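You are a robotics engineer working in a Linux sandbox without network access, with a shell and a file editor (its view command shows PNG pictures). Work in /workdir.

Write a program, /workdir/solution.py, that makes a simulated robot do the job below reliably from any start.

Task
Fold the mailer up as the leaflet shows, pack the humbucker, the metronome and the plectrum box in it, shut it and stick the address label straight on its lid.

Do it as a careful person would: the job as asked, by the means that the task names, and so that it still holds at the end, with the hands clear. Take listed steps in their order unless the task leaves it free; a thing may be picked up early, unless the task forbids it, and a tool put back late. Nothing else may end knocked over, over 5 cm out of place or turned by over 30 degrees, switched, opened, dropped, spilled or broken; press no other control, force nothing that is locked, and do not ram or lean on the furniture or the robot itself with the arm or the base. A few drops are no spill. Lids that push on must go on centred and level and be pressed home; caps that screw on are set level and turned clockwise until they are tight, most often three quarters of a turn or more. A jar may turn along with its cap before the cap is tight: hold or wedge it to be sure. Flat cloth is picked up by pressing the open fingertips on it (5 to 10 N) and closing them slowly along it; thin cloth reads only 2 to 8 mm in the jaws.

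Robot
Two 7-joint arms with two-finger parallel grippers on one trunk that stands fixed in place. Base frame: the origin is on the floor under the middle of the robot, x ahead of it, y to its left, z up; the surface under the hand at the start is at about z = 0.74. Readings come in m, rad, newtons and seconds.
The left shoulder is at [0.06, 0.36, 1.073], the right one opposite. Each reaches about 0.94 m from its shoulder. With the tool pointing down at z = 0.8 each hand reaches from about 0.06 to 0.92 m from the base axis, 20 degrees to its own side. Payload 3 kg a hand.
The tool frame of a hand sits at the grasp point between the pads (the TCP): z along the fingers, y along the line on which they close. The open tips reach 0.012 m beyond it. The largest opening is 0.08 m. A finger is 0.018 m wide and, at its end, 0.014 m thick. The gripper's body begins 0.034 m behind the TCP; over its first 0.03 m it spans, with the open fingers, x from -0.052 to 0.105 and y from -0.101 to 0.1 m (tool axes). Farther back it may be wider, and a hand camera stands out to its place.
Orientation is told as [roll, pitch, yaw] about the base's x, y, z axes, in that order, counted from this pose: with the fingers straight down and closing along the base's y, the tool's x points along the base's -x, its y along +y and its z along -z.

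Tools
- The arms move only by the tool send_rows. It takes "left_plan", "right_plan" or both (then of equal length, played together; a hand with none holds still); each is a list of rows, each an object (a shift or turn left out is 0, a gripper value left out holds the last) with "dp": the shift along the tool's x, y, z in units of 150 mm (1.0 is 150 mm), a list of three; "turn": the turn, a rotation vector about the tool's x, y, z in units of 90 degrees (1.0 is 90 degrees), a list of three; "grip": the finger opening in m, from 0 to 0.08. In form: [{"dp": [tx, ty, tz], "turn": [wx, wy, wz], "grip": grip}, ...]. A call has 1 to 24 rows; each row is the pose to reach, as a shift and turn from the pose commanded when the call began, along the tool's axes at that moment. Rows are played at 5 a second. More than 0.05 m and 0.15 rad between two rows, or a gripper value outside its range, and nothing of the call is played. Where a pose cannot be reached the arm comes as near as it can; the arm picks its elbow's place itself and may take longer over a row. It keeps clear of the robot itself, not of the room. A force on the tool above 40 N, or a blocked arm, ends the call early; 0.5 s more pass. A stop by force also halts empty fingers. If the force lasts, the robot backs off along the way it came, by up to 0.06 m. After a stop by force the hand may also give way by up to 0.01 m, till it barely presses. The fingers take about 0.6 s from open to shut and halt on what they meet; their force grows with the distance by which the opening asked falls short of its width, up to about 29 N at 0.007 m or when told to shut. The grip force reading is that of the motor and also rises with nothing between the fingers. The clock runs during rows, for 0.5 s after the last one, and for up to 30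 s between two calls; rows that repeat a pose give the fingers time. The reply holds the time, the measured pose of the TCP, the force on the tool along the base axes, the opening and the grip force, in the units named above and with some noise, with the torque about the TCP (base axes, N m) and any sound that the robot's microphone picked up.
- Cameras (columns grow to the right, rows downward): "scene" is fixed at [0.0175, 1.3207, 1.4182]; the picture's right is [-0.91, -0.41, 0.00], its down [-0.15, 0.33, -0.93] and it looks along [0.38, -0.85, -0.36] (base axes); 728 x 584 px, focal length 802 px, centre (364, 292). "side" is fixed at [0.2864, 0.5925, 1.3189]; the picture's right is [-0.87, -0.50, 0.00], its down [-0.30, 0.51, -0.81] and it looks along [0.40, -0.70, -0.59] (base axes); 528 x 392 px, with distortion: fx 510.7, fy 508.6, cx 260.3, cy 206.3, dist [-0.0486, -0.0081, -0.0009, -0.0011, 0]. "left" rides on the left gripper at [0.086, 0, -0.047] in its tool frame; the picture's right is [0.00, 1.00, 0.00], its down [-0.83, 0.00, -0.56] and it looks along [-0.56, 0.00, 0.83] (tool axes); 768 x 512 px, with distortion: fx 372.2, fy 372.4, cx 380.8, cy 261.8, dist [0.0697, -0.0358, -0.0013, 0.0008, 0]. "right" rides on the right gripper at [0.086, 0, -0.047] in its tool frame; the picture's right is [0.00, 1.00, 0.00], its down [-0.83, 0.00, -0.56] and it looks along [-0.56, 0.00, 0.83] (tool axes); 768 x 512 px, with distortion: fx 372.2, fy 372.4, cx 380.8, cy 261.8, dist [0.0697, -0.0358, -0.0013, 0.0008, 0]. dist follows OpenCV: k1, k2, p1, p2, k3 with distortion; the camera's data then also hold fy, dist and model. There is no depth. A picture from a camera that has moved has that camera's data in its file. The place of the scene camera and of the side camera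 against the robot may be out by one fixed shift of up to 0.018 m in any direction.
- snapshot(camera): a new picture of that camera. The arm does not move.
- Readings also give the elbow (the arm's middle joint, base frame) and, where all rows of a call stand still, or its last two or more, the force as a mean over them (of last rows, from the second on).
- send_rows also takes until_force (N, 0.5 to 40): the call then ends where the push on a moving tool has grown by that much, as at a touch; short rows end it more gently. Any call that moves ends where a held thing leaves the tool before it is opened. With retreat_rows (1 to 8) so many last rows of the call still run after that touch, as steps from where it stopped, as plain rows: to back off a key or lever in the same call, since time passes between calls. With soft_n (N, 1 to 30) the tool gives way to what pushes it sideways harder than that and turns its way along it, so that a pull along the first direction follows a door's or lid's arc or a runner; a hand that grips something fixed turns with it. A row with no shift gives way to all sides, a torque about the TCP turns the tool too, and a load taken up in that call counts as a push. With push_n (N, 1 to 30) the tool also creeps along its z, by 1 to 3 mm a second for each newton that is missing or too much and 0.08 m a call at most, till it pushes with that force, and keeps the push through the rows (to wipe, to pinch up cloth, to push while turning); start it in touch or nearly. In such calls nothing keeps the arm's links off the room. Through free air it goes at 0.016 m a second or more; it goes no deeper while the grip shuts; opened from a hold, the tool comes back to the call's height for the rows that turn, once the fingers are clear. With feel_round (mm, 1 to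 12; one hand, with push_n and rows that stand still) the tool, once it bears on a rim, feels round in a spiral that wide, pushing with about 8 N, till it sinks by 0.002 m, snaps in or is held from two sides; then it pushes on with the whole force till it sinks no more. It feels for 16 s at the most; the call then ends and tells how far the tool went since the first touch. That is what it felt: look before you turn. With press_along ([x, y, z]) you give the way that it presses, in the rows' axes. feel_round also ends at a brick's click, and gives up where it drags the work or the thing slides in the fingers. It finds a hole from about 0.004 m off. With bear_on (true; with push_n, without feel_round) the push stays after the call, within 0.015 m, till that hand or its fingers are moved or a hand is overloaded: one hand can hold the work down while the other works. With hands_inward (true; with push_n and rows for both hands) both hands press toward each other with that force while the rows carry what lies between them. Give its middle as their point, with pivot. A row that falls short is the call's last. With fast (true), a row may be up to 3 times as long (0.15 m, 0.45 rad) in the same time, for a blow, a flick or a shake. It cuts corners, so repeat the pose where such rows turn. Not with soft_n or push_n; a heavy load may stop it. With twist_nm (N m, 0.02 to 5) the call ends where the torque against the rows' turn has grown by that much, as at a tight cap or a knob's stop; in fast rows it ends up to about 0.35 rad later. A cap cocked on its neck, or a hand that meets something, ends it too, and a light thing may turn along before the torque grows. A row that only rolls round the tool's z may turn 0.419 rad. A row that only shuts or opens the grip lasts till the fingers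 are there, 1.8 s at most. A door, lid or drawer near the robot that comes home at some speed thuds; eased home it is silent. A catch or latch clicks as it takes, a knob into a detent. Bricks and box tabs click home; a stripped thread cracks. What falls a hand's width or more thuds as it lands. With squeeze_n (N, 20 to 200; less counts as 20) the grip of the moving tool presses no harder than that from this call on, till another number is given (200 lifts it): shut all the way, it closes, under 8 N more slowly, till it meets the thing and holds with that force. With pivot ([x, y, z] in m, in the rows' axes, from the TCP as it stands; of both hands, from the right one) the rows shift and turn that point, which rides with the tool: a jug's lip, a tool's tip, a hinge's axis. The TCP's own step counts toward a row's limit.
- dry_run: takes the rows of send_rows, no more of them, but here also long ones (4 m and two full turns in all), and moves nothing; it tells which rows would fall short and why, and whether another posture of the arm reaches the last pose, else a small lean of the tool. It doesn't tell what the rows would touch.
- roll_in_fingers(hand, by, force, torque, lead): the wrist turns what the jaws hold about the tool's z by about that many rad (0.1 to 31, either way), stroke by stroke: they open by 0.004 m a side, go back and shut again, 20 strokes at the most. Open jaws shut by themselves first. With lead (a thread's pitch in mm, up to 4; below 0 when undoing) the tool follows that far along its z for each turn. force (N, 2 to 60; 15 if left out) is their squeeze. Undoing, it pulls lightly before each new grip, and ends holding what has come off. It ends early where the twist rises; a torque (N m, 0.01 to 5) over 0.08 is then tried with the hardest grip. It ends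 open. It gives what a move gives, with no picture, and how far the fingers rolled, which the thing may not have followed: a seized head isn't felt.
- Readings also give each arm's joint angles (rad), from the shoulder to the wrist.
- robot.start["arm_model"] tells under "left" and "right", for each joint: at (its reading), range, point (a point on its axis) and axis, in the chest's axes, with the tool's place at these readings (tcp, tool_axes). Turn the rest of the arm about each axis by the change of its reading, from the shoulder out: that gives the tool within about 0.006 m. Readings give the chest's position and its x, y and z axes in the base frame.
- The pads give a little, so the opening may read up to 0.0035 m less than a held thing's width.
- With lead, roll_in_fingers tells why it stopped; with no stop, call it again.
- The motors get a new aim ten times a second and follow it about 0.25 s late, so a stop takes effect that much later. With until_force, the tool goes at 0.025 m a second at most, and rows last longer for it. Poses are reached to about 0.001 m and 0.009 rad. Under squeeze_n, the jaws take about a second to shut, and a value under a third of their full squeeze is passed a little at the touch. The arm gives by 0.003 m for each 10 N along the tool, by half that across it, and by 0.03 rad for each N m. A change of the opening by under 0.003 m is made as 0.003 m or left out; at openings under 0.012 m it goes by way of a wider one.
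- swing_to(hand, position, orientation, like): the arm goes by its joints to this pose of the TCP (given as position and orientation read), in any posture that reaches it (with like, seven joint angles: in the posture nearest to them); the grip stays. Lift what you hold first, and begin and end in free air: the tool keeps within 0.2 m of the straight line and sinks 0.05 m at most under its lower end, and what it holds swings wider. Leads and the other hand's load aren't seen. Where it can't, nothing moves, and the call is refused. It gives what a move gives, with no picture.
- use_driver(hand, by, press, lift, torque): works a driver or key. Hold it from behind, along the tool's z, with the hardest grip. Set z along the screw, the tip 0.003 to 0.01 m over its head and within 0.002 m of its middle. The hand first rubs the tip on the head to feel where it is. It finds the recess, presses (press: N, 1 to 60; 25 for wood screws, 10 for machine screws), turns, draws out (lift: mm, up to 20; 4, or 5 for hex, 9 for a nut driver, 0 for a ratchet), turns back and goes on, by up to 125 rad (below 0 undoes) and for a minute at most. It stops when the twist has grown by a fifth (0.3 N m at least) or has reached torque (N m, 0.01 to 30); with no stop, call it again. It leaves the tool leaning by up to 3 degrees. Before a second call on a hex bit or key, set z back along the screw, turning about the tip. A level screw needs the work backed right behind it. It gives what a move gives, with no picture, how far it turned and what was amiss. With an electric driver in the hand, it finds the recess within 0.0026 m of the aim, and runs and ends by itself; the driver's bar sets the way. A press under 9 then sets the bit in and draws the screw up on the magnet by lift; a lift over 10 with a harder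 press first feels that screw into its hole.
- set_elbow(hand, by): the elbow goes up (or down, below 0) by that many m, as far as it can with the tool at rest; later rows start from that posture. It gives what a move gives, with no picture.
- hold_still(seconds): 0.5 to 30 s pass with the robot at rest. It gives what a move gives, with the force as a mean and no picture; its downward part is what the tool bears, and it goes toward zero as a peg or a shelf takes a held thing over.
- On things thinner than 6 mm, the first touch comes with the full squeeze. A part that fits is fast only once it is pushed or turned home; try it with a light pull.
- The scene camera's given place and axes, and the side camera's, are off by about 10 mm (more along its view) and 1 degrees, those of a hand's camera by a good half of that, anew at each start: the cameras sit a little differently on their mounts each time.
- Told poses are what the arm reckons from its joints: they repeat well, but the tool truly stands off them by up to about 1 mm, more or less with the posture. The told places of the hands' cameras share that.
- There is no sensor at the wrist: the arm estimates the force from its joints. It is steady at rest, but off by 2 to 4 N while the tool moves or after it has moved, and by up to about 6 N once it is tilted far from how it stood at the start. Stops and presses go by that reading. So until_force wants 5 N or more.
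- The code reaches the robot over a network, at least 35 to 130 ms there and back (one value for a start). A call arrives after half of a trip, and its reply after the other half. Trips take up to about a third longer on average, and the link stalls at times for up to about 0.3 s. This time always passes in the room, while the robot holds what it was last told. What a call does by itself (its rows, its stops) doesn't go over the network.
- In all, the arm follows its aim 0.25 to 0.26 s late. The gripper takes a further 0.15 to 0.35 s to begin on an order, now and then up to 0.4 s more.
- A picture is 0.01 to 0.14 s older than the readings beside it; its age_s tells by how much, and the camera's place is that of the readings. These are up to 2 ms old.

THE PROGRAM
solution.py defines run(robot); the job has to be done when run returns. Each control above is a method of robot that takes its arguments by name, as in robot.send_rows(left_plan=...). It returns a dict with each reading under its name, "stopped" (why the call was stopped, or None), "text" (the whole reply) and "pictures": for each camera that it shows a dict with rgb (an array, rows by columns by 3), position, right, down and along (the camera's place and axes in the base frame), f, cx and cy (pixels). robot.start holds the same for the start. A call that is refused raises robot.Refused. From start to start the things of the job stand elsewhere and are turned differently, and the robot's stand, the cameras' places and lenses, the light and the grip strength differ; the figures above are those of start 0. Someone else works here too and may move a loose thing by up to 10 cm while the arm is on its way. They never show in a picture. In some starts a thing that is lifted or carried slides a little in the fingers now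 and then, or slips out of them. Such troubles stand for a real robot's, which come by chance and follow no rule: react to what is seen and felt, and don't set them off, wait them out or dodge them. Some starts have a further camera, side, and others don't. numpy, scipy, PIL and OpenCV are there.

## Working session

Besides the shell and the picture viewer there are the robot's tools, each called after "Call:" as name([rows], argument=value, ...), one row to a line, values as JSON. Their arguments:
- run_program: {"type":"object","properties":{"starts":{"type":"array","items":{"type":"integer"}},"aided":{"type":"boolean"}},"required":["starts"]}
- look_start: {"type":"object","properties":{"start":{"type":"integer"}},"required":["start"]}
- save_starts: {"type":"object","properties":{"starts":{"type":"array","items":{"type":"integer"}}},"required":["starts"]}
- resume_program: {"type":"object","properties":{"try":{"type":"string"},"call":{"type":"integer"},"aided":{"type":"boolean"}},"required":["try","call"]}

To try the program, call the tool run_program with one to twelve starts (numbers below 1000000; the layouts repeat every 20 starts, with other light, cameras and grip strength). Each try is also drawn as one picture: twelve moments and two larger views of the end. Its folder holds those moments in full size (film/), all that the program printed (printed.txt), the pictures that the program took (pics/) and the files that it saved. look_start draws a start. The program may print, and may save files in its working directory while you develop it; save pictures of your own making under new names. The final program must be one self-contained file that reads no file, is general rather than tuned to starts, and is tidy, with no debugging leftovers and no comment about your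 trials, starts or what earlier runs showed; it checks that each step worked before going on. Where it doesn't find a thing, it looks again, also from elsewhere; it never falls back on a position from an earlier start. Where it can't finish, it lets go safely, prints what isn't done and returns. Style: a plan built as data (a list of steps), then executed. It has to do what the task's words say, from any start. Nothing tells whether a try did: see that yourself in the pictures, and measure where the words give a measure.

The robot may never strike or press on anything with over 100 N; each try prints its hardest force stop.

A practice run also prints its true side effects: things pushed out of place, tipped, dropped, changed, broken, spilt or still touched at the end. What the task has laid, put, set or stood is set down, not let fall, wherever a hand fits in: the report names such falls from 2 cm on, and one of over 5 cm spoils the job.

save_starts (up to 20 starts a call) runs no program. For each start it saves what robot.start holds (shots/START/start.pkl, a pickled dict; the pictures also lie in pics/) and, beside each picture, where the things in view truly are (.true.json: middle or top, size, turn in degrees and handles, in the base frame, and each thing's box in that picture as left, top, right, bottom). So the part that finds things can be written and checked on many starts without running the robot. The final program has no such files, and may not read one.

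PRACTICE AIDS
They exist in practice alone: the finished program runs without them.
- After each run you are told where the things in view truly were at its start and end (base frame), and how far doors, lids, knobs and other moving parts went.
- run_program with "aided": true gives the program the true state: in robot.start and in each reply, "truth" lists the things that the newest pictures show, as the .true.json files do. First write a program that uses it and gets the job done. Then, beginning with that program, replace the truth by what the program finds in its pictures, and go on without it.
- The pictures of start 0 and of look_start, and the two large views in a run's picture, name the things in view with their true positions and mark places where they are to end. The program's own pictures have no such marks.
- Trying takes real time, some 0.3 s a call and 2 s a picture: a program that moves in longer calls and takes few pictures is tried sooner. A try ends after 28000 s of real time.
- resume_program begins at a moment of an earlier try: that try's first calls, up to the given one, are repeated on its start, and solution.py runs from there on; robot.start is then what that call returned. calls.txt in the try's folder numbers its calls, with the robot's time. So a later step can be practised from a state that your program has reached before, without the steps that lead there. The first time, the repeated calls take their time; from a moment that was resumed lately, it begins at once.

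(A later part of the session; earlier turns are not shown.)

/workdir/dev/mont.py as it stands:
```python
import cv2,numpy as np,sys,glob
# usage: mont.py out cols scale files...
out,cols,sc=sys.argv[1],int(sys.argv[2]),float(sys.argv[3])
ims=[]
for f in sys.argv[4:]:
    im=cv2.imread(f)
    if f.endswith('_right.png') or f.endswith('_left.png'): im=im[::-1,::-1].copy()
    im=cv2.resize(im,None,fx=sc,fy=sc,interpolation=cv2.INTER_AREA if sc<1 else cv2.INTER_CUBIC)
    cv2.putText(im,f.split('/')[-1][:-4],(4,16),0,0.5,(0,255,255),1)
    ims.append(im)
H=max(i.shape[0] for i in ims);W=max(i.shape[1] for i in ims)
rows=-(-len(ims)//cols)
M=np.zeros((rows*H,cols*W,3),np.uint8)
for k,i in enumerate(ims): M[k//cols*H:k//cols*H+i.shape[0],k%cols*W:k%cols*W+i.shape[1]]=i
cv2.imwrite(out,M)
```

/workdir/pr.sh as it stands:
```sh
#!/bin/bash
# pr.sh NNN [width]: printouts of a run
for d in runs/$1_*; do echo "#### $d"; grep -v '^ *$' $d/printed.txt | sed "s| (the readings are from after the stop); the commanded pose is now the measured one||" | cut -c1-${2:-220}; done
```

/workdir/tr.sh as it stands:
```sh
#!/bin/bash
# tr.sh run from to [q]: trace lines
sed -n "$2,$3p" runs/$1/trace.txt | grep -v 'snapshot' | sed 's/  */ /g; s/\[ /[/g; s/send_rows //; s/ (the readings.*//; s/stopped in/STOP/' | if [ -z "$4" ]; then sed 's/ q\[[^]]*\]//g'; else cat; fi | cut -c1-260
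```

```bash
cd /workdir; ./pr.sh 063 200; ./tr.sh 063_start1 286 306
```

```text
#### runs/063_start1
== 0 find the things (call 0, t 0)
   mailer [521.3 -18.1 -91.4] err [ 0.3 -0.1 -0.4]  | 
   humb [586.9 333.7 -54.2] true [586. 333. 125.] metr [634.2 217.6  26. ] true [635. 217.  26.] plec [736.1 342.9 -38. ] true [737. 342. 141.] addr [ 657.7 -298.3 -108.6] true [ 647. -330. -109.]
   edge 450.0 {'front': array([525.,  40., -90.]), 'left': array([520.,  10., -90.]), 'right': array([520., 120., -90.]), 'packing': array([520.,  60., -90.])} [array([-5.3, -1.8,  0.2,  0. , -0.3,  0
== 1 make room (call 16, t 14)
   mailer [521.3 -18.1 -91.4] err [ 0.3 -0.1 -0.4]  | 
   humb [589.8 349.7  15.7] true [ 590.  350. -165.] metr [709.6 239.7 -97.8] true [710. 239. -98.] plec [739.7 340.3 -75.2] true [740. 340. 105.] addr [ 657.7 -298.3 -108.6] true [ 647. -330. -109.]
== 2 lay out the blank (call 61, t 74)
   mailer [525.3  38.5 -90.3] err [ 0.3 -0.5 -0.3]  | 
== 3 raise the back wall (call 73, t 92)
   mailer [524.2  41.3 -88.3] err [ 0.2 -0.7 -0.3] bw25/24 | 
== 4 fold the front wall (call 88, t 120)
   mailer [528.6  40.7 -87.8] err [-4.4 -0.3  0.2] bw25/24 fw79/80 f25/nan | 
== 5 fold the back wall (call 107, t 163)
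   mailer [528.1  40.8 -88.4] err [ 0.1 -0.2 -0.4] bw82/82 fw82/80 l8/9 | 
== 6 fold and lock the left end (call 122, t 214)
   [167] fold_end/square_up: stopped in row 15 (left hand): the held thing left the tool; the commanded pose is now the measured one
   [182] fold_end/press_home:  heard: click
   mailer [519.3   9.  -89.6] err [0.3 1.  0.4] bw88/88 fw94/90 l7/6 lfe90/89 lbe90/89 low90/90 lwt90/87 liw90/92 | 
== 7 fold and lock the right end (call 196, t 340)
   [233] fold_end/roll_side_wall: stopped in row 1 (right hand): the held thing left the tool; the commanded pose is now the measured one
   [236] fold_end: stopped in row 4 (right hand): the held thing left the tool; the commanded pose is now the measured one
   [240] fold_end/press_home:  heard: click
   mailer [521.2  58.1 -90. ] err [ 0.2 -0.9  0. ] bw88/89 fw93/90 l7/5 lfe90/89 lbe90/89 low90/90 lwt90/87 liw90/92 rfe90/89 rbe90/90 row90/90 rwt90/90 riw90/89 | 
== 8 pack the metronome (call 255, t 444)
   mailer [521.2  58.1 -90. ] err [-0.8 -0.9  0. ] bw88/89 fw93/90 l7/6 lfe90/89 lbe90/89 low90/90 lwt90/87 liw90/92 rfe90/89 rbe90/89 row90/90 rwt90/90 riw90/90 | 
   humb [589.8 349.7  15.7] true [ 590.  350. -165.] metr [530.7  99.4  -0.4] true [528.  99.   0.] plec [739.7 340.3 -75.2] true [740. 340. 105.] addr [ 657.7 -298.3 -108.6] true [ 647. -330. -109.]
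== 9 pack the plectrum box (call 272, t 472)
   mailer [521.2  58.1 -90. ] err [-1.8 -0.9  0. ] bw88/89 fw93/90 l7/6 lfe90/89 lbe90/89 low90/90 lwt90/87 liw90/92 rfe90/89 rbe90/89 row90/90 rwt90/90 riw90/90 | 
   humb [526.8  96.6   1. ] true [ 590.  350. -165.] metr [531.8  99.2   0.1] true [528.  98.   0.] plec [526.   16.2  -0. ] true [ 525.   17. -180.] addr [ 657.7 -298.3 -108.6] true [ 647. -330. -109
== 10 pack the humbucker (call 289, t 497)
   [298] pack/pick: stopped in row 4 (left hand): the force on the tool passed its limit at 50 N
Trouble while trying to pack the humbucker: stopped in row 4 (left hand): the force on the tool passed its limit at 50 N
   mailer [521.2  58.1 -90. ] err [-100.8  -13.9    1. ] bw88/89 fw93/90 l7/43 lfe90/89 lbe90/89 low90/90 lwt90/93 liw90/86 rfe90/89 rbe90/89 row90/90 rwt90/93 riw90/86 | tf/11
   humb [535.1 112.3  -2.2] true [ 590.  350. -165.] metr [531.8  99.2   0.1] true [640. 131.  -1.] plec [526.   16.2  -0. ] true [646.  18. 179.] addr [ 657.7 -298.3 -108.6] true [ 647. -330. -109.]
== 11 fold the lid's left wing (call 308, t 528)
   share 0.02
   share 0.02
   share 0.67
   share 0.02
   share 0.02
   share 0.72
   mailer [651.7  74.3 -86.6] err [-0.3 -0.7  0.4] bw97/90 fw88/90 l11/43 lfe90/89 lbe90/89 low90/90 lwt90/93 liw90/86 rfe90/89 rbe90/89 row90/90 rwt90/93 riw90/86 llw100/-8 | tf/12
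== 12 fold the lid's right wing (call 338, t 579)
   share 0.67
   share 0.68
   share 0.67
   share 0.70
   share 0.71
   share 0.63
   mailer [654.7  90.4 -84.2] err [ 0.7 -0.6 -0.2] bw92/91 fw89/90 l26/43 lfe90/89 lbe90/89 low90/90 lwt90/93 liw90/86 rfe90/89 rbe90/89 row90/90 rwt90/93 riw90/86 llw100/-8 rlw100/-4 | tf/12
== 13 shut the lid (call 368, t 631)
   [397] shut_lid: stopped in row 2 (right hand): the force on the tool passed its limit at 40 N
Trouble while trying to shut the lid: stopped in row 2 (right hand): the force on the tool passed its limit at 40 N
   share 0.06
   share 0.08
   share 0.69
   share 0.06
   share 0.08
   share 0.75
   [444] shut_lid: stopped in row 2 (right hand): the force on the tool passed its limit at 40 N
Trouble while trying to shut the lid: stopped in row 2 (right hand): the force on the tool passed its limit at 40 N
   share 0.59
   share 0.25
   share 0.71
   [487] shut_lid: stopped in row 2 (right hand): the force on the tool passed its limit at 41 N
Trouble while trying to shut the lid: stopped in row 2 (right hand): the force on the tool passed its limit at 41 N
   share 0.64
   share 0.76
   share 0.71
   mailer [540.1  60.5 -97.7] err [0.1 0.5 0.3] bw91/91 fw90/90 l45/45 lfe90/89 lbe90/89 low90/90 lwt90/95 liw90/85 rfe90/89 rbe90/89 row90/90 rwt90/95 riw90/84 llw100/-6 rlw100/-7 tf11/12 | 
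Not done: shut the lid, lay the label on the lid, press the label on straight
#### runs/063_start16
== 0 find the things (call 0, t 0)
   mailer [566.1 -14.   95.5] err [-0.9 -0.  -0.5]  | 
   humb [401.5 230.8  48.5] true [ 402.  231. -131.] metr [549.4 338.3  67.4] true [550. 338.  68.] plec [651.  233.8 -85.5] true [652. 234. -86.] addr [ 422.2 -271.8  -90.8] true [ 423. -272.  -91.]
   edge 299.0 {'front': array([374.,  40., -90.]), 'left': array([510.,  15., -90.]), 'right': array([510., 170., -90.]), 'packing': array([510.,  60., -90.])} [array([ 3.5, -2.1, -3.5,  0. ,  0.6,  0
== 1 make room (call 16, t 15)
   mailer [566.1 -14.   95.5] err [-0.9 -0.  -0.5]  | 
   humb [379.5 333.4  14.2] true [ 380.  334. -165.] metr [569.8 370.3  59.7] true [571. 370.  60.] plec [700.2 269.3  59.9] true [ 700.  269. -120.] addr [ 422.2 -271.8  -90.8] true [ 423. -272.  -91
== 2 lay out the blank (call 62, t 79)
   mailer [376.3  39.9 270.8] err [ -0.7  -0.1 359.8]  | 
== 3 raise the back wall (call 141, t 228)
   mailer [373.2  40.2 271. ] err [ -0.8   0.2 360. ] bw25/24 | 
== 4 fold the front wall (call 156, t 257)
   mailer [376.6  39.6 271.4] err [ -4.4  -0.4 360.4] bw25/23 fw79/80 f24/nan | 
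== 5 fold the back wall (call 176, t 304)
   mailer [373.8  39.7 270.2] err [ -0.2  -0.3 360.2] bw82/82 fw80/80 l7/9 | 
== 6 fold and lock the left end (call 191, t 356)
   [235] fold_end/square_up/unpinch/swing: stopped in row 1 (left hand): the held thing left the tool; the commanded pose is now the measured one
   [251] fold_end/press_home:  heard: click
   mailer [509.1  15.  -90.3] err [ 0.1  2.  -0.3] bw88/88 fw94/90 l6/6 lfe90/89 lbe90/89 low90/90 lwt90/89 liw90/91 | 
== 7 fold and lock the right end (call 265, t 493)
   [304] fold_end: stopped in row 4 (right hand): the held thing left the tool; the commanded pose is now the measured one
   [305] fold_end:  heard: click
   [306] fold_end:  time: 576.3 / left_position: [0.4592, 0.2379, 0.7842] / left_orientation: [0.002, -0.386, -1.569] / left_ft_force: [-4.0, -0.3, 22.0] / left_ft_torque: [-0.22, 0.19, -0.15] / left_
Trouble while trying to fold and lock the right end: a pose is out of reach
   mailer [510. 170. -90.] err [-1.  1.  0.] bw88/89 fw94/90 l6/4 lfe90/89 lbe90/89 low90/90 lwt90/88 liw90/91 | rbe/89 riw/98 rlw/91 rwt/81 row/90 rfe/89
Giving up: swing_to was refused: it found no way there; nothing moved
Not done: fold and lock the right end, pack the metronome, pack the plectrum box, pack the humbucker, fold the lid's left wing, fold the lid's right wing, shut the lid, lay the label on the lid, press
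#### runs/063_start5
== 0 find the things (call 0, t 0)
   mailer [ 435.  -168.9  -80.1] err [-0.  -0.9 -0.1]  | 
   humb [403.5 269.1  82.3] true [404. 271.  83.] metr [589.7 139.9 -60.4] true [590. 141. 119.] plec [439.1 180.3 -26.1] true [439. 181. -26.] addr [ 361.  -434.6 -105.3] true [ 362. -435. -105.]
   edge 251.75 {'front': array([326.8,  40. , -90. ]), 'left': array([465., -15., -90.]), 'right': array([470., 120., -90.]), 'packing': array([510.,  60., -90.])} [array([ 2.9, -9. , -0.1, -0.4,  0.2
== 1 make room (call 16, t 15)
   mailer [ 435.  -168.9  -80.1] err [-0.  -0.9 -0.1]  | 
   humb [729.9 289.2  -7.8] true [731. 291. 172.] metr [ 669.2  217.6 -120.4] true [670. 221.  60.] plec [740.4 210.  -52.3] true [740. 211. -52.] addr [ 361.  -434.6 -105.3] true [ 362. -435. -105.]
== 2 lay out the blank (call 62, t 86)
   mailer [325.1  39.8 -89.6] err [ 0.1 -0.2 -0.6]  | 
== 3 raise the back wall (call 102, t 155)
   mailer [322.7  42.5 -87.9] err [0.7 0.5 0.1] bw24/24 | 
== 4 fold the front wall (call 117, t 182)
   mailer [326.1  42.1 -87.4] err [-3.9  0.1 -0.4] bw23/23 fw81/80 f23/nan | 
== 5 fold the back wall (call 137, t 230)
   [142] fold_back_wall: stopped in row 8 (left hand): the force on the tool passed its limit at 40 N
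Trouble while trying to fold the back wall: stopped in row 8 (left hand): the force on the tool passed its limit at 40 N
   share 0.06
   share 0.07
   [163] fold_back_wall: stopped in row 18 (right hand): the arm was blocked (forearm on something outside); the commanded pose is now the measured one
Trouble while trying to fold the back wall: stopped in row 18 (right hand): the arm was blocked (forearm on something outside); the commanded pose is now the measured one
   [184] fold_back_wall: stopped in row 18 (right hand): the arm was blocked; the commanded pose is now the measured one
Trouble while trying to fold the back wall: stopped in row 18 (right hand): the arm was blocked; the commanded pose is now the measured one
   [187] back_off: stopped in row 1 (right hand): the arm was blocked (forearm on something outside); the commanded pose is now the measured one
   mailer [ 241.5   72.5 -113.5] err [-5.5  0.5  3.5] bw32/31 fw81/80 f32/nan | 
Giving up: stopped in row 1 (right hand): the arm was blocked (forearm on something outside); the commanded pose is now the measured one
Not done: fold the back wall, fold and lock the left end, fold and lock the right end, pack the metronome, pack the plectrum box, pack the humbucker, fold the lid's left wing, fold the lid's right win
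#### runs/063_start9
== 0 find the things (call 0, t 0)
   mailer [509.3 -59.7  40.4] err [0.3 1.3 0.4]  | 
   humb [525.6 280.1 -17.4] true [526. 279. -17.] metr [416.4 270.3  29. ] true [ 417.  269. -151.] plec [742.6 318.1  19.7] true [ 742.  317. -160.] addr [ 629.1 -320.7  -89.9] true [ 631. -321.  -90
   edge 350.5 {'front': array([425.5,  40. , -90. ]), 'left': array([510.,  10., -90.]), 'right': array([510., 120., -90.]), 'packing': array([510.,  60., -90.])} [array([-1.6,  3. ,  6.2, -0.4, -0.5,
== 1 make room (call 16, t 14)
   mailer [509.3 -59.7  40.4] err [0.3 1.3 0.4]  | 
   humb [581.2 346.   14.2] true [582. 346.  15.] metr [420.9 380.5  59.5] true [420. 379.  60.] plec [742.6 318.1  19.7] true [ 742.  317. -160.] addr [ 629.1 -320.7  -89.9] true [ 631. -321.  -90.]
== 2 lay out the blank (call 46, t 61)
   [56] lay_out_blank/move: stopped in row 13 (left hand): the force on the tool passed its limit at 40 N
Trouble while trying to lay out the blank: stopped in row 13 (left hand): the force on the tool passed its limit at 40 N
   share 0.09
   share 0.09
   [75] lay_out_blank/look/views_from: stopped in row 14 (right hand): the arm was blocked (forearm on something outside); the commanded pose is now the measured one
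Trouble while trying to lay out the blank: stopped in row 14 (right hand): the arm was blocked (forearm on something outside); the commanded pose is now the measured one
   [79] back_off: stopped in row 4 (right hand): the arm was blocked (forearm on something outside); the commanded pose is now the measured one
   mailer [475.3 -66.6 -15.7] err [ 0.3 -0.6 -0.7]  | 
Giving up: stopped in row 4 (right hand): the arm was blocked (forearm on something outside); the commanded pose is now the measured one
Not done: lay out the blank, raise the back wall, fold the front wall, fold the back wall, fold and lock the left end, fold and lock the right end, pack the metronome, pack the plectrum box, pack the 
286 pack t=495.0 L p[491.4 17.5 830.8] F[1.1 1.2 1. ] w42.8 R p[520.2 -140.4 981.5] F[0.1 0. 0.7] w80.0 
287 pack/look_in/views_from t=496.2 L p[471.7 57.7 921.5] F[-0.3 -0.7 -0.4] w79.8 R p[520.1 -140.5 981.5] F[0.2 -0.7 0.6] w80.0 
288 hold_still pack/look_in/views_from/wait t=497.2 L p[471.5 58.2 921.9] F[-0.4 0.2 -0.1] w79.8 R p[520. -140. 981.7] F[-0.2 -0.4 0.2] w80.0 
290 pack/spread t=499.3 L p[518.6 58.3 765. ] F[-1. -0.7 2.5] w0.0 R p[519.9 -140.2 981.8] F[-0.2 0.4 0.7] w80.0 
291 pack/spread t=501.6 L p[518.6 58.3 765. ] F[-0.8 -0.6 2.3] w33.0 R p[520. -140.2 981.7] F[-0.2 0.7 0.7] w80.0 
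292 pack/spread t=502.7 L p[491.6 58.9 841.3] F[4. 1.1 -0.9] w33.0 R p[520.3 -140.2 981.5] F[0. 0.6 -0.3] w80.0 
293 pack t=504.7 L p[491.3 317.4 972.4] F[-0.7 -0.7 0.1] w33.0 R p[520.3 -140.6 981.5] F[1. 0. 0.4] w80.0 
294 pack/pick t=505.4 L p[491.3 318.1 972.3] F[-0.7 -0.1 0.9] w33.0 R p[520. -140.5 981.6] F[0.3 0.1 0.5] w80.0 
295 pack/pick/sight/views_from t=507.9 L p[527.9 97.7 922.7] F[-2.5 0.1 0.7] w79.8 R p[520. -140.2 981.6] F[0.1 -0.7 0.5] w80.0 
296 hold_still pack/pick/sight/views_from/wait t=509.0 L p[527.9 97.7 922.6] F[-2.7 0.1 0.8] w79.8 R p[520. -140.2 981.6] F[0.2 -0.6 0.4] w80.0 
298 pack/pick t=510.5 L p[531.4 111.3 840. ] F[0.1 0. 1.5] w59.8 R p[521.1 -142. 980.8] F[1.3 -1.2 -0.9] w80.0 STOP row 4 (left hand): the force on the tool passed its limit at 50 N
299 back_off t=512.5 L p[530. 109.7 843. ] F[-0.4 0.6 1.2] w73.7 R p[520.1 -140.5 982. ] F[0.1 -0.2 0.2] w80.0 
300 back_off t=515.6 L p[528.8 110.2 1020.3] F[0.3 1.4 1.6] w73.7 R p[520.1 -140.5 982. ] F[-0.1 0. 0.4] w80.0 
301 back_off t=516.4 L p[528.9 110.4 1019.9] F[0.3 1.5 1.4] w73.7 R p[520.1 -140.5 984.9] F[-1.2 -0.5 -0.8] w80.0 
302 back_off t=518.1 L p[528.8 110.3 1019.9] F[0.6 1.1 1.1] w73.7 R p[520.2 -140.9 1051.5] F[-0.6 -0.6 0.4] w80.0 
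303 swing_to back_off/swing t=520.6 L p[449.8 240.1 1041.4] F[1.2 0.9 2. ] w73.7 R p[520. -140.5 1051.4] F[-0.1 -1.1 0.6] w80.0 
304 hold_still back_off/swing/wait t=521.6 L p[450. 239.9 1041.3] F[0.7 1. 2.2] w73.7 R p[520. -140.6 1051.4] F[0.1 -0.7 0.5] w80.0 
305 back_off/swing t=522.9 L p[450. 239.7 1042.3] F[1.3 1. 1.8] w79.8 R p[520. -140.6 1051.4] F[0. -1.1 0.6] w80.0 
306 swing_to back_off/swing t=525.6 L p[449.8 240.1 1042.4] F[1.3 1.3 -0.6] w79.8 R p[449.8 -239.6 1042.3] F[-0.2 -0.4 0.3] w80.0 
```

```bash
cd /workdir; ./tr.sh 063_start5 136 146 q; echo; ./tr.sh 063_start9 52 78 q; echo; ./tr.sh 063_start16 302 312 q; sed -n 306p runs/063_start16/trace.txt | cut -c300-900
```

```text
138 fold_back_wall/bear t=232.6 L p[317.5 217.6 759. ] F[0.4 -0.3 0.5] w67.6 q[0.63, 0.29, 0.07, 2.76, 1.86, 0.11, -2.68] R p[400.4 -157.2 981.7] F[0.9 -0.9 1.4] w80.0 q[0.73, -0.33, -0.2, 2.67, -0.08, 0.8, -0.97] 
139 fold_back_wall/bear t=234.0 L p[317.5 217.8 756.5] F[-0.7 0.1 22.9] w67.6 q[0.63, 0.31, 0.07, 2.75, 1.87, 0.11, -2.7] R p[400.3 -157.3 981.7] F[0.7 -0.4 0.8] w80.0 q[0.73, -0.33, -0.2, 2.67, -0.08, 0.8, -0.97] 
140 fold_back_wall/bear t=235.2 L p[317.5 217.8 756.4] F[-0.5 -0.6 27.5] w67.6 q[0.63, 0.31, 0.07, 2.75, 1.87, 0.11, -2.7] R p[400.3 -157.3 981.7] F[0.8 -0.4 0.8] w80.0 q[0.73, -0.33, -0.2, 2.67, -0.08, 0.8, -0.97] 
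141 fold_back_wall t=240.8 L p[317.5 217.8 756.4] F[-0.7 0.1 28.4] w67.6 q[0.63, 0.31, 0.07, 2.75, 1.87, 0.11, -2.7] R p[509.7 -1.1 888.6] F[5.6 -1. 3.1] w80.0 q[0.8, 0.4, -0.34, 2.17, 1.48, 1.04, -0.86] 
142 fold_back_wall t=242.9 L p[315.7 217. 757.3] F[-1.8 -0.7 0.4] w67.6 q[0.63, 0.3, 0.07, 2.75, 1.84, 0.11, -2.69] R p[368.4 -8.3 951.9] F[1.6 -0.3 4.6] w80.0 q[0.9, -0.06, -0.25, 2.61, 1.52, 0.82, -0.82] STOP row 8 (left hand): the force on the tool passed i
143 back_off t=244.2 L p[317. 218. 759.6] F[-0.9 -0.2 0.1] w80.0 q[0.62, 0.29, 0.08, 2.76, 1.82, 0.11, -2.66] R p[369.9 -8.2 951.3] F[2. -0.1 4.2] w80.0 q[0.9, -0.06, -0.25, 2.6, 1.52, 0.82, -0.82] 
144 back_off t=248.6 L p[316.6 229.3 1019.4] F[-0.5 -0.2 -0.7] w80.0 q[-0.26, -1.05, 0.65, 2.92, 0.77, 1.25, -1.72] R p[369.6 -8.1 950.9] F[3.8 1.2 3.3] w80.0 q[0.9, -0.06, -0.25, 2.6, 1.52, 0.82, -0.82] 
145 back_off t=249.4 L p[316.6 229.1 1019.2] F[-0.6 -0.1 -0.4] w80.0 q[-0.26, -1.04, 0.65, 2.92, 0.77, 1.25, -1.72] R p[369.6 -8.2 954. ] F[4.6 -0.7 3.3] w80.0 q[0.9, -0.07, -0.25, 2.61, 1.51, 0.82, -0.81] 
146 back_off t=251.4 L p[316.5 229. 1019.2] F[-0.9 -0.3 -0.4] w80.0 q[-0.26, -1.04, 0.65, 2.92, 0.77, 1.25, -1.72] R p[379.5 -56.7 1019.6] F[2.4 0.5 2.8] w80.0 q[0.8, -0.3, -0.28, 2.66, 1.23, 0.87, -0.6] 

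54 lay_out_blank/move t=76.2 L p[584.4 105.4 754.9] F[-0.6 -0.1 0.9] w0.0 q[0.44, 0.65, 0.02, 2.05, -0.02, 0.45, 0.47] R p[432.8 -223.1 756.2] F[-1.8 1.6 -0.1] w0.0 q[0.31, 0.37, 0.02, 2.68, -0.1, 0.09, 0.42] 
55 lay_out_blank/move t=77.4 L p[584.6 105.5 752.6] F[-0.4 0. 1.7] w0.0 q[0.44, 0.66, 0.02, 2.05, -0.02, 0.44, 0.47] R p[432.7 -223.4 753.5] F[-1.5 1.5 -0.2] w0.0 q[0.31, 0.38, 0.02, 2.67, -0.1, 0.09, 0.42] 
56 lay_out_blank/move t=80.5 L p[622.5 47.9 752.3] F[0.5 1.4 2.2] w0.0 q[0.49, 0.78, 0.02, 1.79, -0.02, 0.57, 0.52] R p[368.5 -179.5 753.8] F[-0.8 1. 1.7] w0.0 q[0.52, 0.34, -0.0, 2.79, -0.06, 0.01, 0.58] STOP row 13 (left hand): the force on the tool passed i
57 back_off t=81.8 L p[623.1 48.1 755.8] F[2. 0.4 0.4] w13.9 q[0.49, 0.77, 0.02, 1.8, -0.02, 0.58, 0.52] R p[368.5 -179.7 753.7] F[-1.6 1. 0.9] w0.0 q[0.52, 0.34, -0.0, 2.79, -0.06, 0.01, 0.57] 
58 back_off t=86.2 L p[623.1 47.8 1020.4] F[0.4 -0.1 1. ] w13.9 q[0.48, 0.34, 0.03, 1.75, -0.01, 1.06, 0.52] R p[368.7 -179.7 753.7] F[-1.2 0.4 1. ] w0.0 q[0.52, 0.34, -0.0, 2.79, -0.06, 0.01, 0.57] 
59 back_off t=87.6 L p[623.1 47.7 1020. ] F[0.7 0. 1.1] w13.9 q[0.48, 0.34, 0.03, 1.75, -0.01, 1.06, 0.52] R p[368.8 -179.6 756.9] F[-1.1 0.2 0.2] w13.9 q[0.52, 0.33, -0.0, 2.8, -0.06, 0.02, 0.57] 
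60 back_off t=92.0 L p[623.1 47.8 1020. ] F[1.9 -0.4 -0.1] w13.9 q[0.48, 0.34, 0.03, 1.75, -0.01, 1.06, 0.52] R p[368.3 -179.8 1020.5] F[0.9 -1. 1.9] w13.9 q[0.47, -0.53, 0.06, 2.74, 0.04, 0.94, 0.5] 
61 swing_to back_off/swing t=94.2 L p[450.1 240. 1041.9] F[0.5 0.9 2.2] w13.9 q[0.53, -0.4, -0.23, 2.56, -0.11, 0.97, 0.38] R p[368.4 -179.7 1020.1] F[0.4 -1.1 1.8] w13.9 q[0.47, -0.53, 0.06, 2.74, 0.04, 0.94, 0.5] 
62 hold_still back_off/swing/wait t=95.4 L p[450.2 239.8 1042. ] F[0.3 0.9 2. ] w13.9 q[0.53, -0.4, -0.22, 2.56, -0.11, 0.97, 0.38] R p[368.5 -180. 1020. ] F[0.6 -1. 1.9] w13.9 q[0.47, -0.53, 0.06, 2.74, 0.04, 0.94, 0.5] 
63 back_off/swing t=97.1 L p[450.1 239.8 1042.1] F[0. 1.6 1.5] w80.1 q[0.53, -0.4, -0.23, 2.56, -0.1, 0.98, 0.39] R p[368.5 -179.8 1020. ] F[0.5 -0.8 1.5] w13.9 q[0.47, -0.53, 0.06, 2.74, 0.04, 0.94, 0.5] 
64 swing_to back_off/swing t=98.5 L p[450. 240. 1042.] F[-0.1 0.9 1.6] w80.1 q[0.53, -0.4, -0.23, 2.56, -0.1, 0.98, 0.39] R p[449.8 -239.9 1041.5] F[-2.7 1.2 0.7] w13.9 q[0.54, -0.4, -0.24, 2.56, -0.11, 0.98, 0.38] 
65 hold_still back_off/swing/wait t=99.6 L p[449.9 239.9 1042. ] F[-0.1 1.1 1.6] w80.1 q[0.53, -0.4, -0.23, 2.56, -0.1, 0.98, 0.39] R p[449.8 -240.2 1041.9] F[-2.4 0.9 0.8] w13.9 q[0.54, -0.4, -0.23, 2.56, -0.11, 0.98, 0.38] 
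66 back_off/swing t=101.1 L p[449.8 239.9 1042.1] F[-0.2 1.2 1.6] w80.1 q[0.53, -0.4, -0.23, 2.56, -0.1, 0.98, 0.39] R p[449.8 -240.2 1041.9] F[-2.8 0.7 0.8] w80.1 q[0.54, -0.4, -0.23, 2.56, -0.11, 0.98, 0.39] 
67 lay_out_blank/look/views_from t=104.6 L p[508.7 140.4 982.2] F[-0.1 0.8 0.2] w80.1 q[0.75, -0.02, -0.3, 2.34, -0.0, 0.83, -1.11] R p[509.5 -259.9 982.4] F[0. -0.2 1.1] w80.1 q[0.72, -0.15, -0.5, 2.47, -0.09, 0.81, -1.28] 
68 hold_still lay_out_blank/look/views_from/wait t=105.8 L p[508.9 140.6 981.7] F[0. 0.7 0.2] w80.1 q[0.75, -0.02, -0.3, 2.34, -0.0, 0.83, -1.11] R p[509.1 -259.8 982. ] F[0.3 -0.4 1.2] w80.1 q[0.72, -0.15, -0.5, 2.48, -0.1, 0.81, -1.27] 
71 lay_out_blank/move t=110.8 L p[626.7 52.1 754.8] F[-0.6 1.6 1.2] w0.0 q[0.83, 0.82, -0.34, 1.77, 0.44, 0.63, 0.23] R p[363.2 -184.4 755.3] F[-0.5 -0.3 0.7] w0.0 q[0.6, 0.33, 0.0, 2.81, 0.29, 0.0, 0.31] 
72 lay_out_blank/move t=112.1 L p[626.7 51.7 752.3] F[-0.4 0.9 1.7] w0.0 q[0.82, 0.83, -0.34, 1.77, 0.44, 0.62, 0.23] R p[363.3 -184.3 753.1] F[-0.4 -0.7 1.4] w0.0 q[0.59, 0.34, 0.01, 2.8, 0.29, -0.0, 0.31] 
73 lay_out_blank/move t=115.8 L p[642.5 -41.6 752.2] F[0. -0.6 0.6] w0.0 q[0.87, 0.98, -0.32, 1.46, 0.39, 0.77, 0.4] R p[307.3 -90.6 753.2] F[0.1 -0.6 1.3] w0.0 q[0.95, 0.35, -0.03, 2.76, 0.36, 0.03, 0.56] 
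74 lay_out_blank/move t=117.2 L p[648. -37.8 841.2] F[0.4 -1.3 -0.1] w0.0 q[0.9, 0.82, -0.38, 1.5, 0.36, 0.89, 0.4] R p[302.3 -94. 841.7] F[-0.7 0. 2.6] w0.0 q[1.19, -0.02, -0.37, 2.85, -0.02, 0.3, 0.85] 
75 lay_out_blank/look/views_from t=121.6 L p[484. 124.3 975. ] F[-1.1 -1.2 1.2] w79.7 q[0.8, -0.05, -0.29, 2.4, -0.01, 0.79, -0.97] R p[464.7 -255.2 970.8] F[-0.7 -2. 1.5] w79.7 q[0.99, -0.31, -0.75, 2.6, -0.3, 0.8, -1.01] STOP row 14 (right hand): the arm was
76 back_off t=122.4 L p[483.8 124.1 977.3] F[-0.4 -1.3 1.4] w79.7 q[0.8, -0.06, -0.29, 2.4, -0.02, 0.8, -0.97] R p[464.7 -255.2 971. ] F[-0.4 -1.9 1.5] w79.7 q[0.99, -0.31, -0.75, 2.6, -0.3, 0.8, -1.01] 
77 back_off t=124.3 L p[484.4 124.2 1044.1] F[0.3 1.6 1.9] w79.7 q[0.78, -0.16, -0.27, 2.32, -0.04, 0.98, -0.94] R p[464.7 -255.1 970.9] F[-0.5 -1.7 1.6] w79.7 q[0.99, -0.31, -0.75, 2.6, -0.3, 0.8, -1.01] 
78 back_off t=125.1 L p[484.4 124.1 1044. ] F[0.3 1.7 1.7] w79.7 q[0.78, -0.16, -0.27, 2.32, -0.04, 0.98, -0.95] R p[464.5 -255.3 974.2] F[0. -0.7 1.4] w79.7 q[0.99, -0.32, -0.74, 2.6, -0.3, 0.81, -1.01] 

302 fold_end/roll_side_wall t=568.2 L p[458.4 239.3 784.6] F[-1.2 1.2 18.2] w3.0 q[1.16, 0.47, -0.84, 2.54, 1.47, 0.7, -2.53] R p[489.2 80.2 776.9] F[-1.2 1. 7.3] w20.7 q[1.16, 0.71, -0.36, 1.93, 0.43, 0.57, 0.52] 
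303 fold_end t=571.3 L p[458.6 237.5 784.5] F[-1.2 -2.4 19.4] w2.6 q[1.16, 0.47, -0.84, 2.54, 1.47, 0.7, -2.54] R p[488.4 73.9 773.7] F[0.1 7.8 -3.2] w14.4 q[1.15, 0.7, -0.35, 1.95, 0.43, 0.56, 0.51] 
304 fold_end t=573.0 L p[458.8 237.6 784.5] F[0.4 0. 2.7] w3.0 q[1.16, 0.47, -0.84, 2.54, 1.47, 0.7, -2.53] R p[490.2 72.9 773. ] F[0.1 -1.4 -0.9] w14.4 q[1.15, 0.7, -0.35, 1.95, 0.43, 0.56, 0.51] STOP row 4 (right hand): the held thing left the tool; the comm
305 fold_end t=574.7 L p[459.1 237.8 784.3] F[-3.8 0.7 18.9] w3.0 q[1.16, 0.47, -0.84, 2.54, 1.46, 0.7, -2.52] R p[490.3 74.4 763. ] F[0.2 -5.6 5.5] w11.8 q[1.14, 0.73, -0.34, 1.93, 0.44, 0.55, 0.51] heard: click
306 fold_end t=576.3 L p[459.2 237.9 784.2] F[-4. -0.3 22. ] w3.0 q[1.16, 0.47, -0.84, 2.54, 1.46, 0.7, -2.52] R p[489.4 78.1 845.8] F[1.2 -2.1 -1. ] w30.0 q[1.19, 0.56, -0.41, 1.97, 0.34, 0.68, 0.58] time: 576.3 / left_position: [0.4592, 0.2379, 0.7842] / lef
307 back_off t=577.7 L p[458.8 237.5 781.1] F[-0.5 0.2 0.6] w16.6 q[1.15, 0.48, -0.83, 2.53, 1.47, 0.71, -2.54] R p[489.9 78.2 845.6] F[0.1 -1.5 0. ] w30.0 q[1.19, 0.56, -0.41, 1.96, 0.34, 0.68, 0.58] 
308 back_off t=581.8 L p[459.4 260. 1013.9] F[0.3 -0.6 0.4] w16.6 q[0.88, -0.48, -0.76, 2.65, 0.08, 0.79, -1.46] R p[490. 78.2 845.7] F[-0.8 0.1 -1. ] w30.0 q[1.19, 0.56, -0.41, 1.96, 0.34, 0.68, 0.58] 
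309 back_off t=583.1 L p[459.3 260. 1013.6] F[0.3 -0.6 0.5] w16.6 q[0.88, -0.48, -0.76, 2.65, 0.08, 0.79, -1.46] R p[490. 78. 849.4] F[-0.8 -0.4 -1.3] w43.7 q[1.19, 0.55, -0.41, 1.97, 0.33, 0.69, 0.58] 
310 back_off t=586.2 L p[459.4 260. 1013.6] F[-0.3 -0.9 0.3] w16.6 q[0.88, -0.48, -0.76, 2.65, 0.08, 0.79, -1.46] R p[489.8 77.8 1019.9] F[-0.4 -1.7 -1.1] w43.7 q[1.27, 0.28, -0.51, 1.88, 0.16, 1.02, 0.69] 
.386, -1.569] / left_ft_force: [-4.0, -0.3, 22.0] / left_ft_torque: [-0.22, 0.19, -0.15] / left_gripper_width: 0.003 / left_gripper_force: 45.1 / left_joint angles: [1.159, 0.473, -0.84, 2.536, 1.461, 0.703, -2.525] / left_elbow: [0
```

View /workdir/runs/063_start5/film.png

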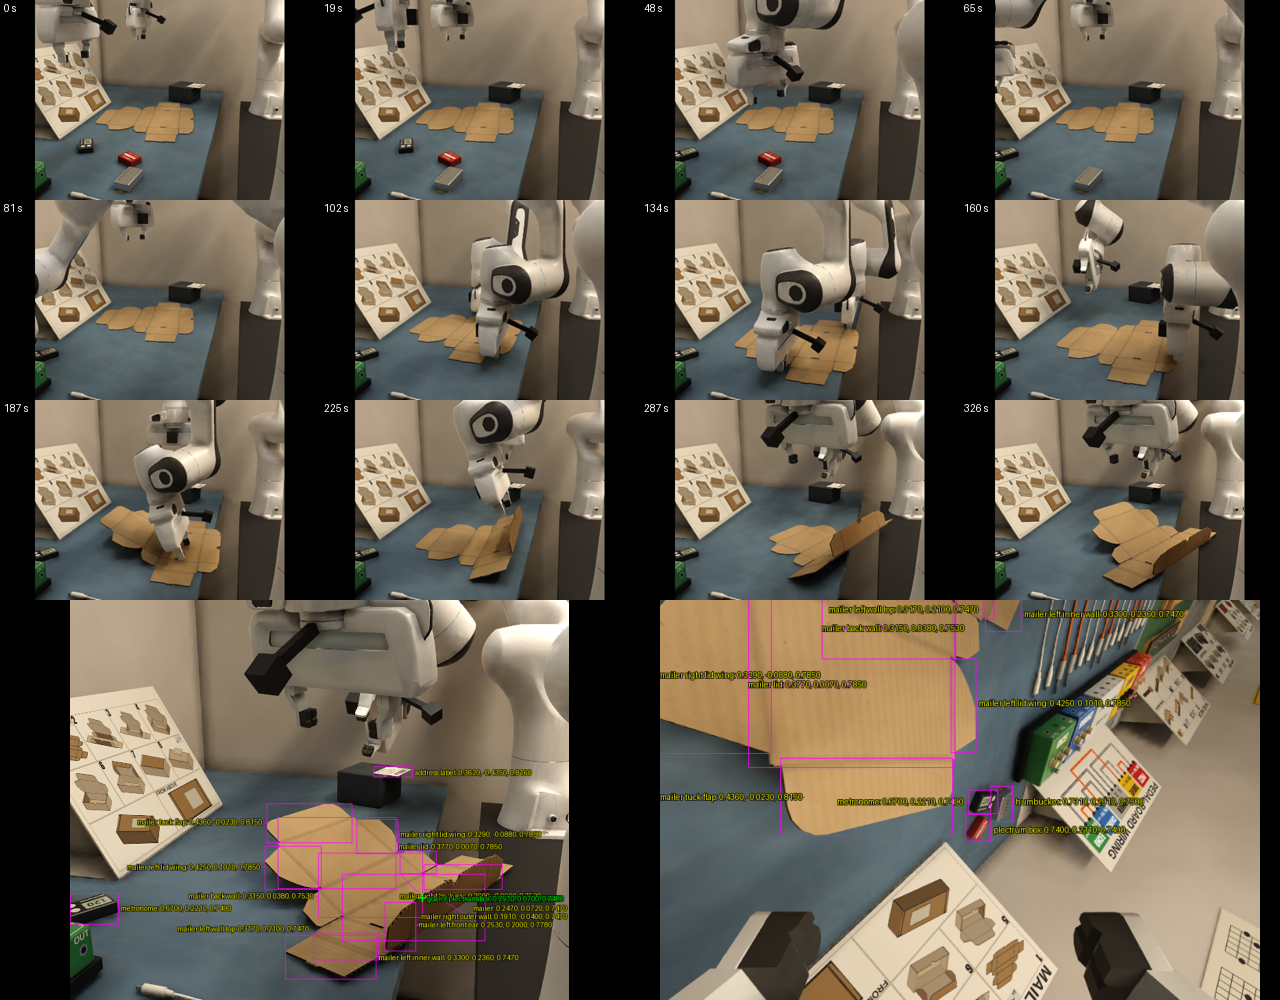

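```bash
cd /workdir; ls runs/063_start5/pics | grep png | tail -12; ls runs/063_start5; ls runs/063_start5/film; grep -n snapshot runs/063_start5/trace.txt | tail -10 | cut -c1-80; sed -n 140,143p runs/063_start5/calls.txt | cut -c1-300; ./tr.sh 063_start1 108 114 q;  ./tr.sh 063_start16 177 183 q
```

```text
114_left.png
115_right.png
123_left.png
124_right.png
141_left.png
142_right.png
165_left.png
166_right.png
190_left.png
191_right.png
213_left.png
214_right.png
calls.txt
film
film.png
pics
printed.txt
solution.py
state0.pkl
state1.pkl
state2.pkl
state3.pkl
state4.pkl
state5.pkl
trace.txt
00_0s.png
01_19s.png
02_48s.png
03_65s.png
04_81s.png
05_102s.png
06_134s.png
07_160s.png
08_187s.png
09_225s.png
10_287s.png
11_326s.png
101:101 snapshot lay_out_blank/look/views_from/view t=154.6 L p[400.2 239.8 981.
102:102 snapshot lay_out_blank/look/views_from/view t=154.6 L p[400.2 239.8 981.
116:116 snapshot look/views_from/view t=182.3 L p[400.5 240.1 982.1] F[ 1.   0.6
117:117 snapshot look/views_from/view t=182.3 L p[400.5 240.1 982.1] F[ 1.   0.6
136:136 snapshot look/views_from/view t=229.6 L p[399.2 243.9 981.8] F[-0.8  0. 
137:137 snapshot look/views_from/view t=229.6 L p[399.2 243.9 981.8] F[-0.8  0. 
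158:158 snapshot look/views_from/view t=269.5 L p[400.2 242.  981.9] F[0.6 0.2 1
159:159 snapshot look/views_from/view t=269.5 L p[400.2 242.  981.9] F[0.6 0.2 1
179:179 snapshot look/views_from/view t=308.5 L p[400.3 273.3 981.5] F[ 0.2 -0.3
180:180 snapshot look/views_from/view t=308.5 L p[400.3 273.3 981.5] F[ 0.2 -0.3
140 235.2 s send_rows
141 240.8 s send_rows
142 242.9 s send_rows
143 244.2 s send_rows
108 fold_back_wall/bear t=165.9 L p[522.2 216.8 760.5] F[0.8 0.9 1.7] w67.8 q[0.06, 0.48, 0.23, 2.43, 0.33, 0.2, -1.59] R p[524.4 -159.1 982. ] F[-0.4 0.3 0.1] w80.0 q[0.31, -0.01, 0.1, 2.33, 0.0, 0.82, -1.16] 
109 fold_back_wall/bear t=167.3 L p[522.3 216.6 756.3] F[-4.5 1.5 13.7] w68.0 q[0.06, 0.5, 0.22, 2.42, 0.32, 0.19, -1.59] R p[524.3 -159.1 982.1] F[-0.4 0.1 0.2] w80.0 q[0.31, -0.01, 0.1, 2.33, 0.0, 0.82, -1.16] 
110 fold_back_wall/bear t=168.4 L p[522.3 216.6 756.1] F[-9.2 2.8 29. ] w68.0 q[0.07, 0.5, 0.22, 2.42, 0.32, 0.19, -1.59] R p[524. -159.4 982.3] F[-0.5 0.3 0.2] w80.0 q[0.31, -0.01, 0.1, 2.33, 0.0, 0.82, -1.16] 
111 fold_back_wall t=173.7 L p[522.4 216.6 756.1] F[-7.6 2.6 25.3] w68.0 q[0.07, 0.5, 0.22, 2.42, 0.32, 0.19, -1.59] R p[709.8 -3.7 889.1] F[-0.2 -1.5 -1.4] w80.0 q[0.2, 0.84, 0.17, 1.43, 1.01, 1.05, -0.52] 
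112 fold_back_wall t=176.7 L p[522.6 216.4 756.1] F[-7.4 2.1 27.3] w68.0 q[0.07, 0.5, 0.22, 2.42, 0.32, 0.19, -1.59] R p[435.4 -14.9 873.2] F[2.1 -1.3 0.2] w79.8 q[0.2, 0.29, 0.34, 2.4, 1.48, 0.81, -0.98] 
113 hold_still fold_back_wall/wait t=202.2 L p[523.1 216.3 756.2] F[-6.4 1.8 26.4] w68.0 q[0.07, 0.5, 0.22, 2.42, 0.32, 0.19, -1.59] R p[435.3 -14.9 873.3] F[0.3 -1.3 0.3] w79.8 q[0.2, 0.29, 0.34, 2.4, 1.48, 0.81, -0.98] 
114 fold_back_wall t=207.6 L p[523.2 216.3 756.2] F[-4.9 1.7 28.1] w68.0 q[0.07, 0.5, 0.22, 2.42, 0.32, 0.19, -1.59] R p[542.6 -153.2 979.8] F[0.2 -1.2 0. ] w80.0 q[0.24, 0.05, 0.15, 2.27, 0.08, 0.82, -1.19] 
177 fold_back_wall/bear t=306.9 L p[373.5 215.3 760.1] F[-0.5 0.2 0.7] w67.7 q[0.41, 0.33, 0.18, 2.7, 1.38, 0.09, -2.35] R p[400. -159.8 981.6] F[-0.4 0.2 -0.7] w79.5 q[0.74, -0.34, -0.22, 2.68, -0.09, 0.8, -0.97] 
178 fold_back_wall/bear t=308.3 L p[372.5 215.5 756.1] F[-1. -1.7 20.4] w67.7 q[0.4, 0.35, 0.19, 2.69, 1.42, 0.08, -2.39] R p[400. -160. 981.6] F[-0.2 -0.2 -0.1] w79.5 q[0.74, -0.34, -0.22, 2.68, -0.09, 0.8, -0.97] 
179 fold_back_wall/bear t=309.6 L p[372.5 215.5 756. ] F[-0.5 -2.3 27.8] w67.7 q[0.4, 0.35, 0.19, 2.69, 1.42, 0.07, -2.38] R p[400. -160. 981.6] F[-0.1 -0.1 0. ] w79.5 q[0.74, -0.34, -0.22, 2.68, -0.09, 0.8, -0.97] 
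180 fold_back_wall t=315.1 L p[372.4 215.5 756. ] F[-0.7 -1.8 27.7] w67.7 q[0.4, 0.35, 0.19, 2.69, 1.42, 0.07, -2.38] R p[558. -6.9 889.7] F[0.4 0.5 -2.7] w79.5 q[0.72, 0.48, -0.33, 2.04, 1.44, 1.08, -0.81] 
181 fold_back_wall t=318.1 L p[372.3 215.3 756. ] F[0.5 -2.9 28.9] w67.7 q[0.4, 0.35, 0.19, 2.7, 1.41, 0.08, -2.39] R p[283.3 -13.1 872.6] F[3.5 0.9 2.8] w79.5 q[0.92, 0.03, -0.12, 2.75, 1.91, 0.8, -1.16] 
182 hold_still fold_back_wall/wait t=343.8 L p[372.3 215.3 756. ] F[0.5 -1.9 28. ] w67.7 q[0.4, 0.35, 0.19, 2.69, 1.41, 0.08, -2.39] R p[283.3 -13.1 872.8] F[2. 0.4 2.8] w79.5 q[0.92, 0.03, -0.12, 2.75, 1.9, 0.8, -1.15] 
183 fold_back_wall t=349.2 L p[372.3 215.4 756. ] F[0.4 -1.5 27.8] w67.7 q[0.4, 0.35, 0.19, 2.69, 1.41, 0.08, -2.39] R p[405.3 -153.3 979.3] F[-0.4 -0.5 0.4] w79.5 q[0.69, -0.32, -0.17, 2.68, 0.02, 0.75, -0.99] 
```

```bash
cd /workdir; python3 dev/mont.py v/a.png 2 0.7 runs/063_start5/pics/141_left.png runs/063_start5/pics/142_right.png runs/063_start5/pics/165_left.png runs/063_start5/pics/166_right.png; ./tr.sh 063_start5 147 165 | cut -c1-200
```

```text
147 swing_to back_off/swing t=255.1 L p[450.5 239.9 1042.2] F[-1. 0.1 1.5] w80.0 R p[379.6 -56.7 1019.9] F[2.9 -0.2 2. ] w80.0 
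148 hold_still back_off/swing/wait t=256.2 L p[450.3 239.8 1042.3] F[-1. 0.2 1.5] w80.0 R p[379.6 -56.8 1019.9] F[2.7 -0.2 2. ] w80.0 
149 back_off/swing t=257.0 L p[450.3 240. 1042.2] F[-0.9 0.2 1.5] w80.0 R p[379.6 -56.7 1019.9] F[2.8 -0.3 1.9] w80.0 
150 swing_to back_off/swing t=259.7 L p[450.2 239.8 1042.4] F[-0.9 0.4 0.8] w80.0 R p[449.5 -240.2 1042.4] F[-0.1 -0.8 1.1] w80.0 
151 hold_still back_off/swing/wait t=260.8 L p[450.3 239.9 1042.3] F[-0.8 0.5 0.8] w80.0 R p[449.5 -240. 1042.3] F[0.1 -0.8 1. ] w80.0 
152 back_off/swing t=261.7 L p[450.2 239.9 1042.4] F[-1. 0.4 0.7] w80.0 R p[450.7 -239.7 1041.4] F[-0.9 -1.2 1.6] w80.0 
153 look/views_from t=265.1 L p[400.2 241.8 981.8] F[0.1 -0.4 0.8] w80.0 R p[401. -158.2 981.1] F[1.1 -0.3 -0.1] w80.0 
154 swing_to look/views_from/straighten/swing t=266.4 L p[400.2 242.2 981.8] F[0.3 0.2 0.9] w80.0 R p[400.8 -158.1 981.4] F[1.1 1.1 0.9] w80.0 
155 hold_still look/views_from/straighten/swing/wait t=267.5 L p[400.1 242.1 981.9] F[0.3 0.1 1. ] w80.0 R p[400.7 -158.1 981.4] F[1. 1. 0.9] w80.0 
156 look/views_from/straighten/swing t=268.3 L p[400.2 242.2 982. ] F[0.5 0.3 1. ] w80.0 R p[400.7 -158. 981.5] F[1. 1.1 1. ] w80.0 
157 hold_still look/views_from/wait t=269.5 L p[400.2 242. 981.9] F[0.6 0.2 1. ] w80.0 R p[400.7 -158.1 981.4] F[1. 1.1 0.9] w80.0 
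160 fold_back_wall/bear t=273.8 L p[314.2 234.5 761.2] F[0.1 -1.3 2.6] w67.9 R p[400.7 -158.3 981.5] F[0.3 1.3 0.1] w80.0 
161 fold_back_wall/bear t=275.2 L p[313.8 235. 759.2] F[-8.5 -1. 20.8] w67.9 R p[400.2 -158.3 981.8] F[0.1 1.3 0.1] w80.0 
162 fold_back_wall/bear t=276.4 L p[313.7 235.1 758.7] F[-11.1 0.1 26.7] w67.9 R p[400. -158.3 981.8] F[0.1 1.4 0.1] w80.0 
163 fold_back_wall t=280.8 L p[314.6 235.2 759. ] F[-1.8 -0.4 5.8] w68.1 R p[358.7 -111.3 951.7] F[0.5 2.7 4.6] w80.0 STOP row 18 (right hand): the arm was blocked (forearm on something outside); the 
164 back_off t=282.2 L p[314.4 234.7 761. ] F[0.3 -0.3 0.8] w80.0 R p[359.1 -111.1 951.9] F[3.2 2. 4.5] w80.0 
165 back_off t=286.5 L p[318. 244.4 1019.4] F[-0.4 -0.6 0.2] w80.0 R p[359.5 -110.9 951.9] F[3.4 1.9 4.8] w80.0 
```

View /workdir/v/a.png

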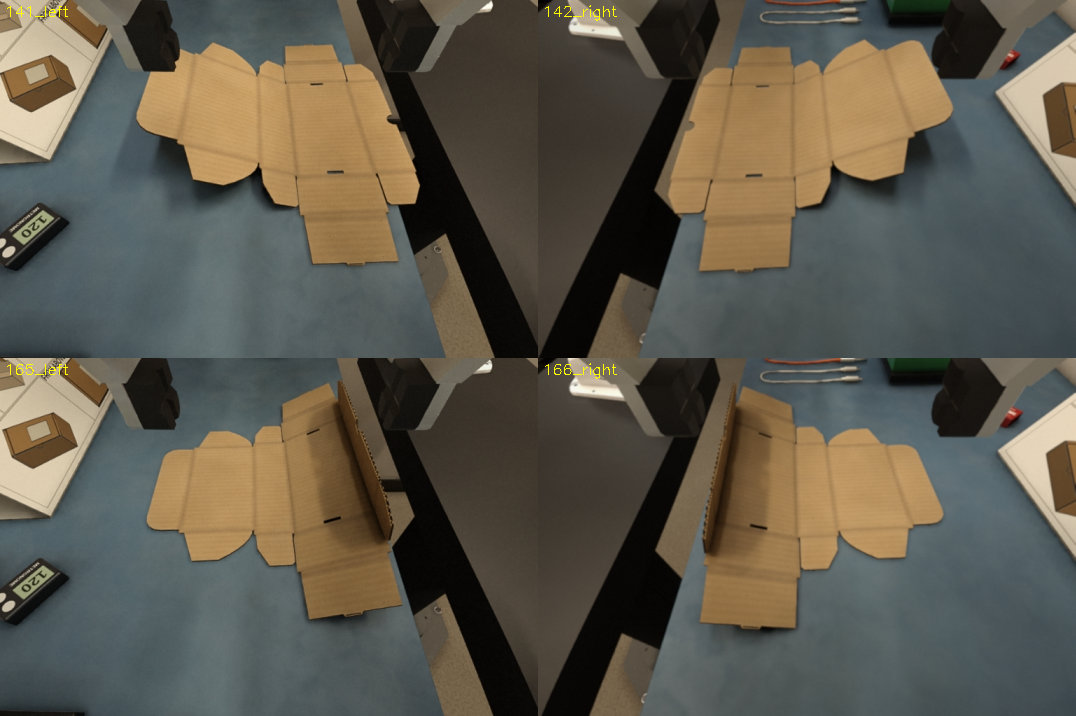

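```bash
cd /workdir; python3 dev/mont.py v/a.png 2 0.7 runs/063_start5/pics/190_left.png runs/063_start5/pics/191_right.png; cat runs/063_start5/pics/190_left.json | head -c 600; ls runs/063_start5/pics | grep 190
```

```text
{"position": [0.4003, 0.3273, 1.0303], "right": [1.0, 0.0031, -0.0021], "down": [0.0038, -0.829, 0.5591], "along": [0.0, -0.5591, -0.829], "f": 372.2, "cx": 380.8, "cy": 261.8, "fy": 372.4, "dist": [0.0697, -0.0358, -0.0013, 0.0008, 0], "model": "radial", "age_s": 0.017}190_left.json
190_left.png
```

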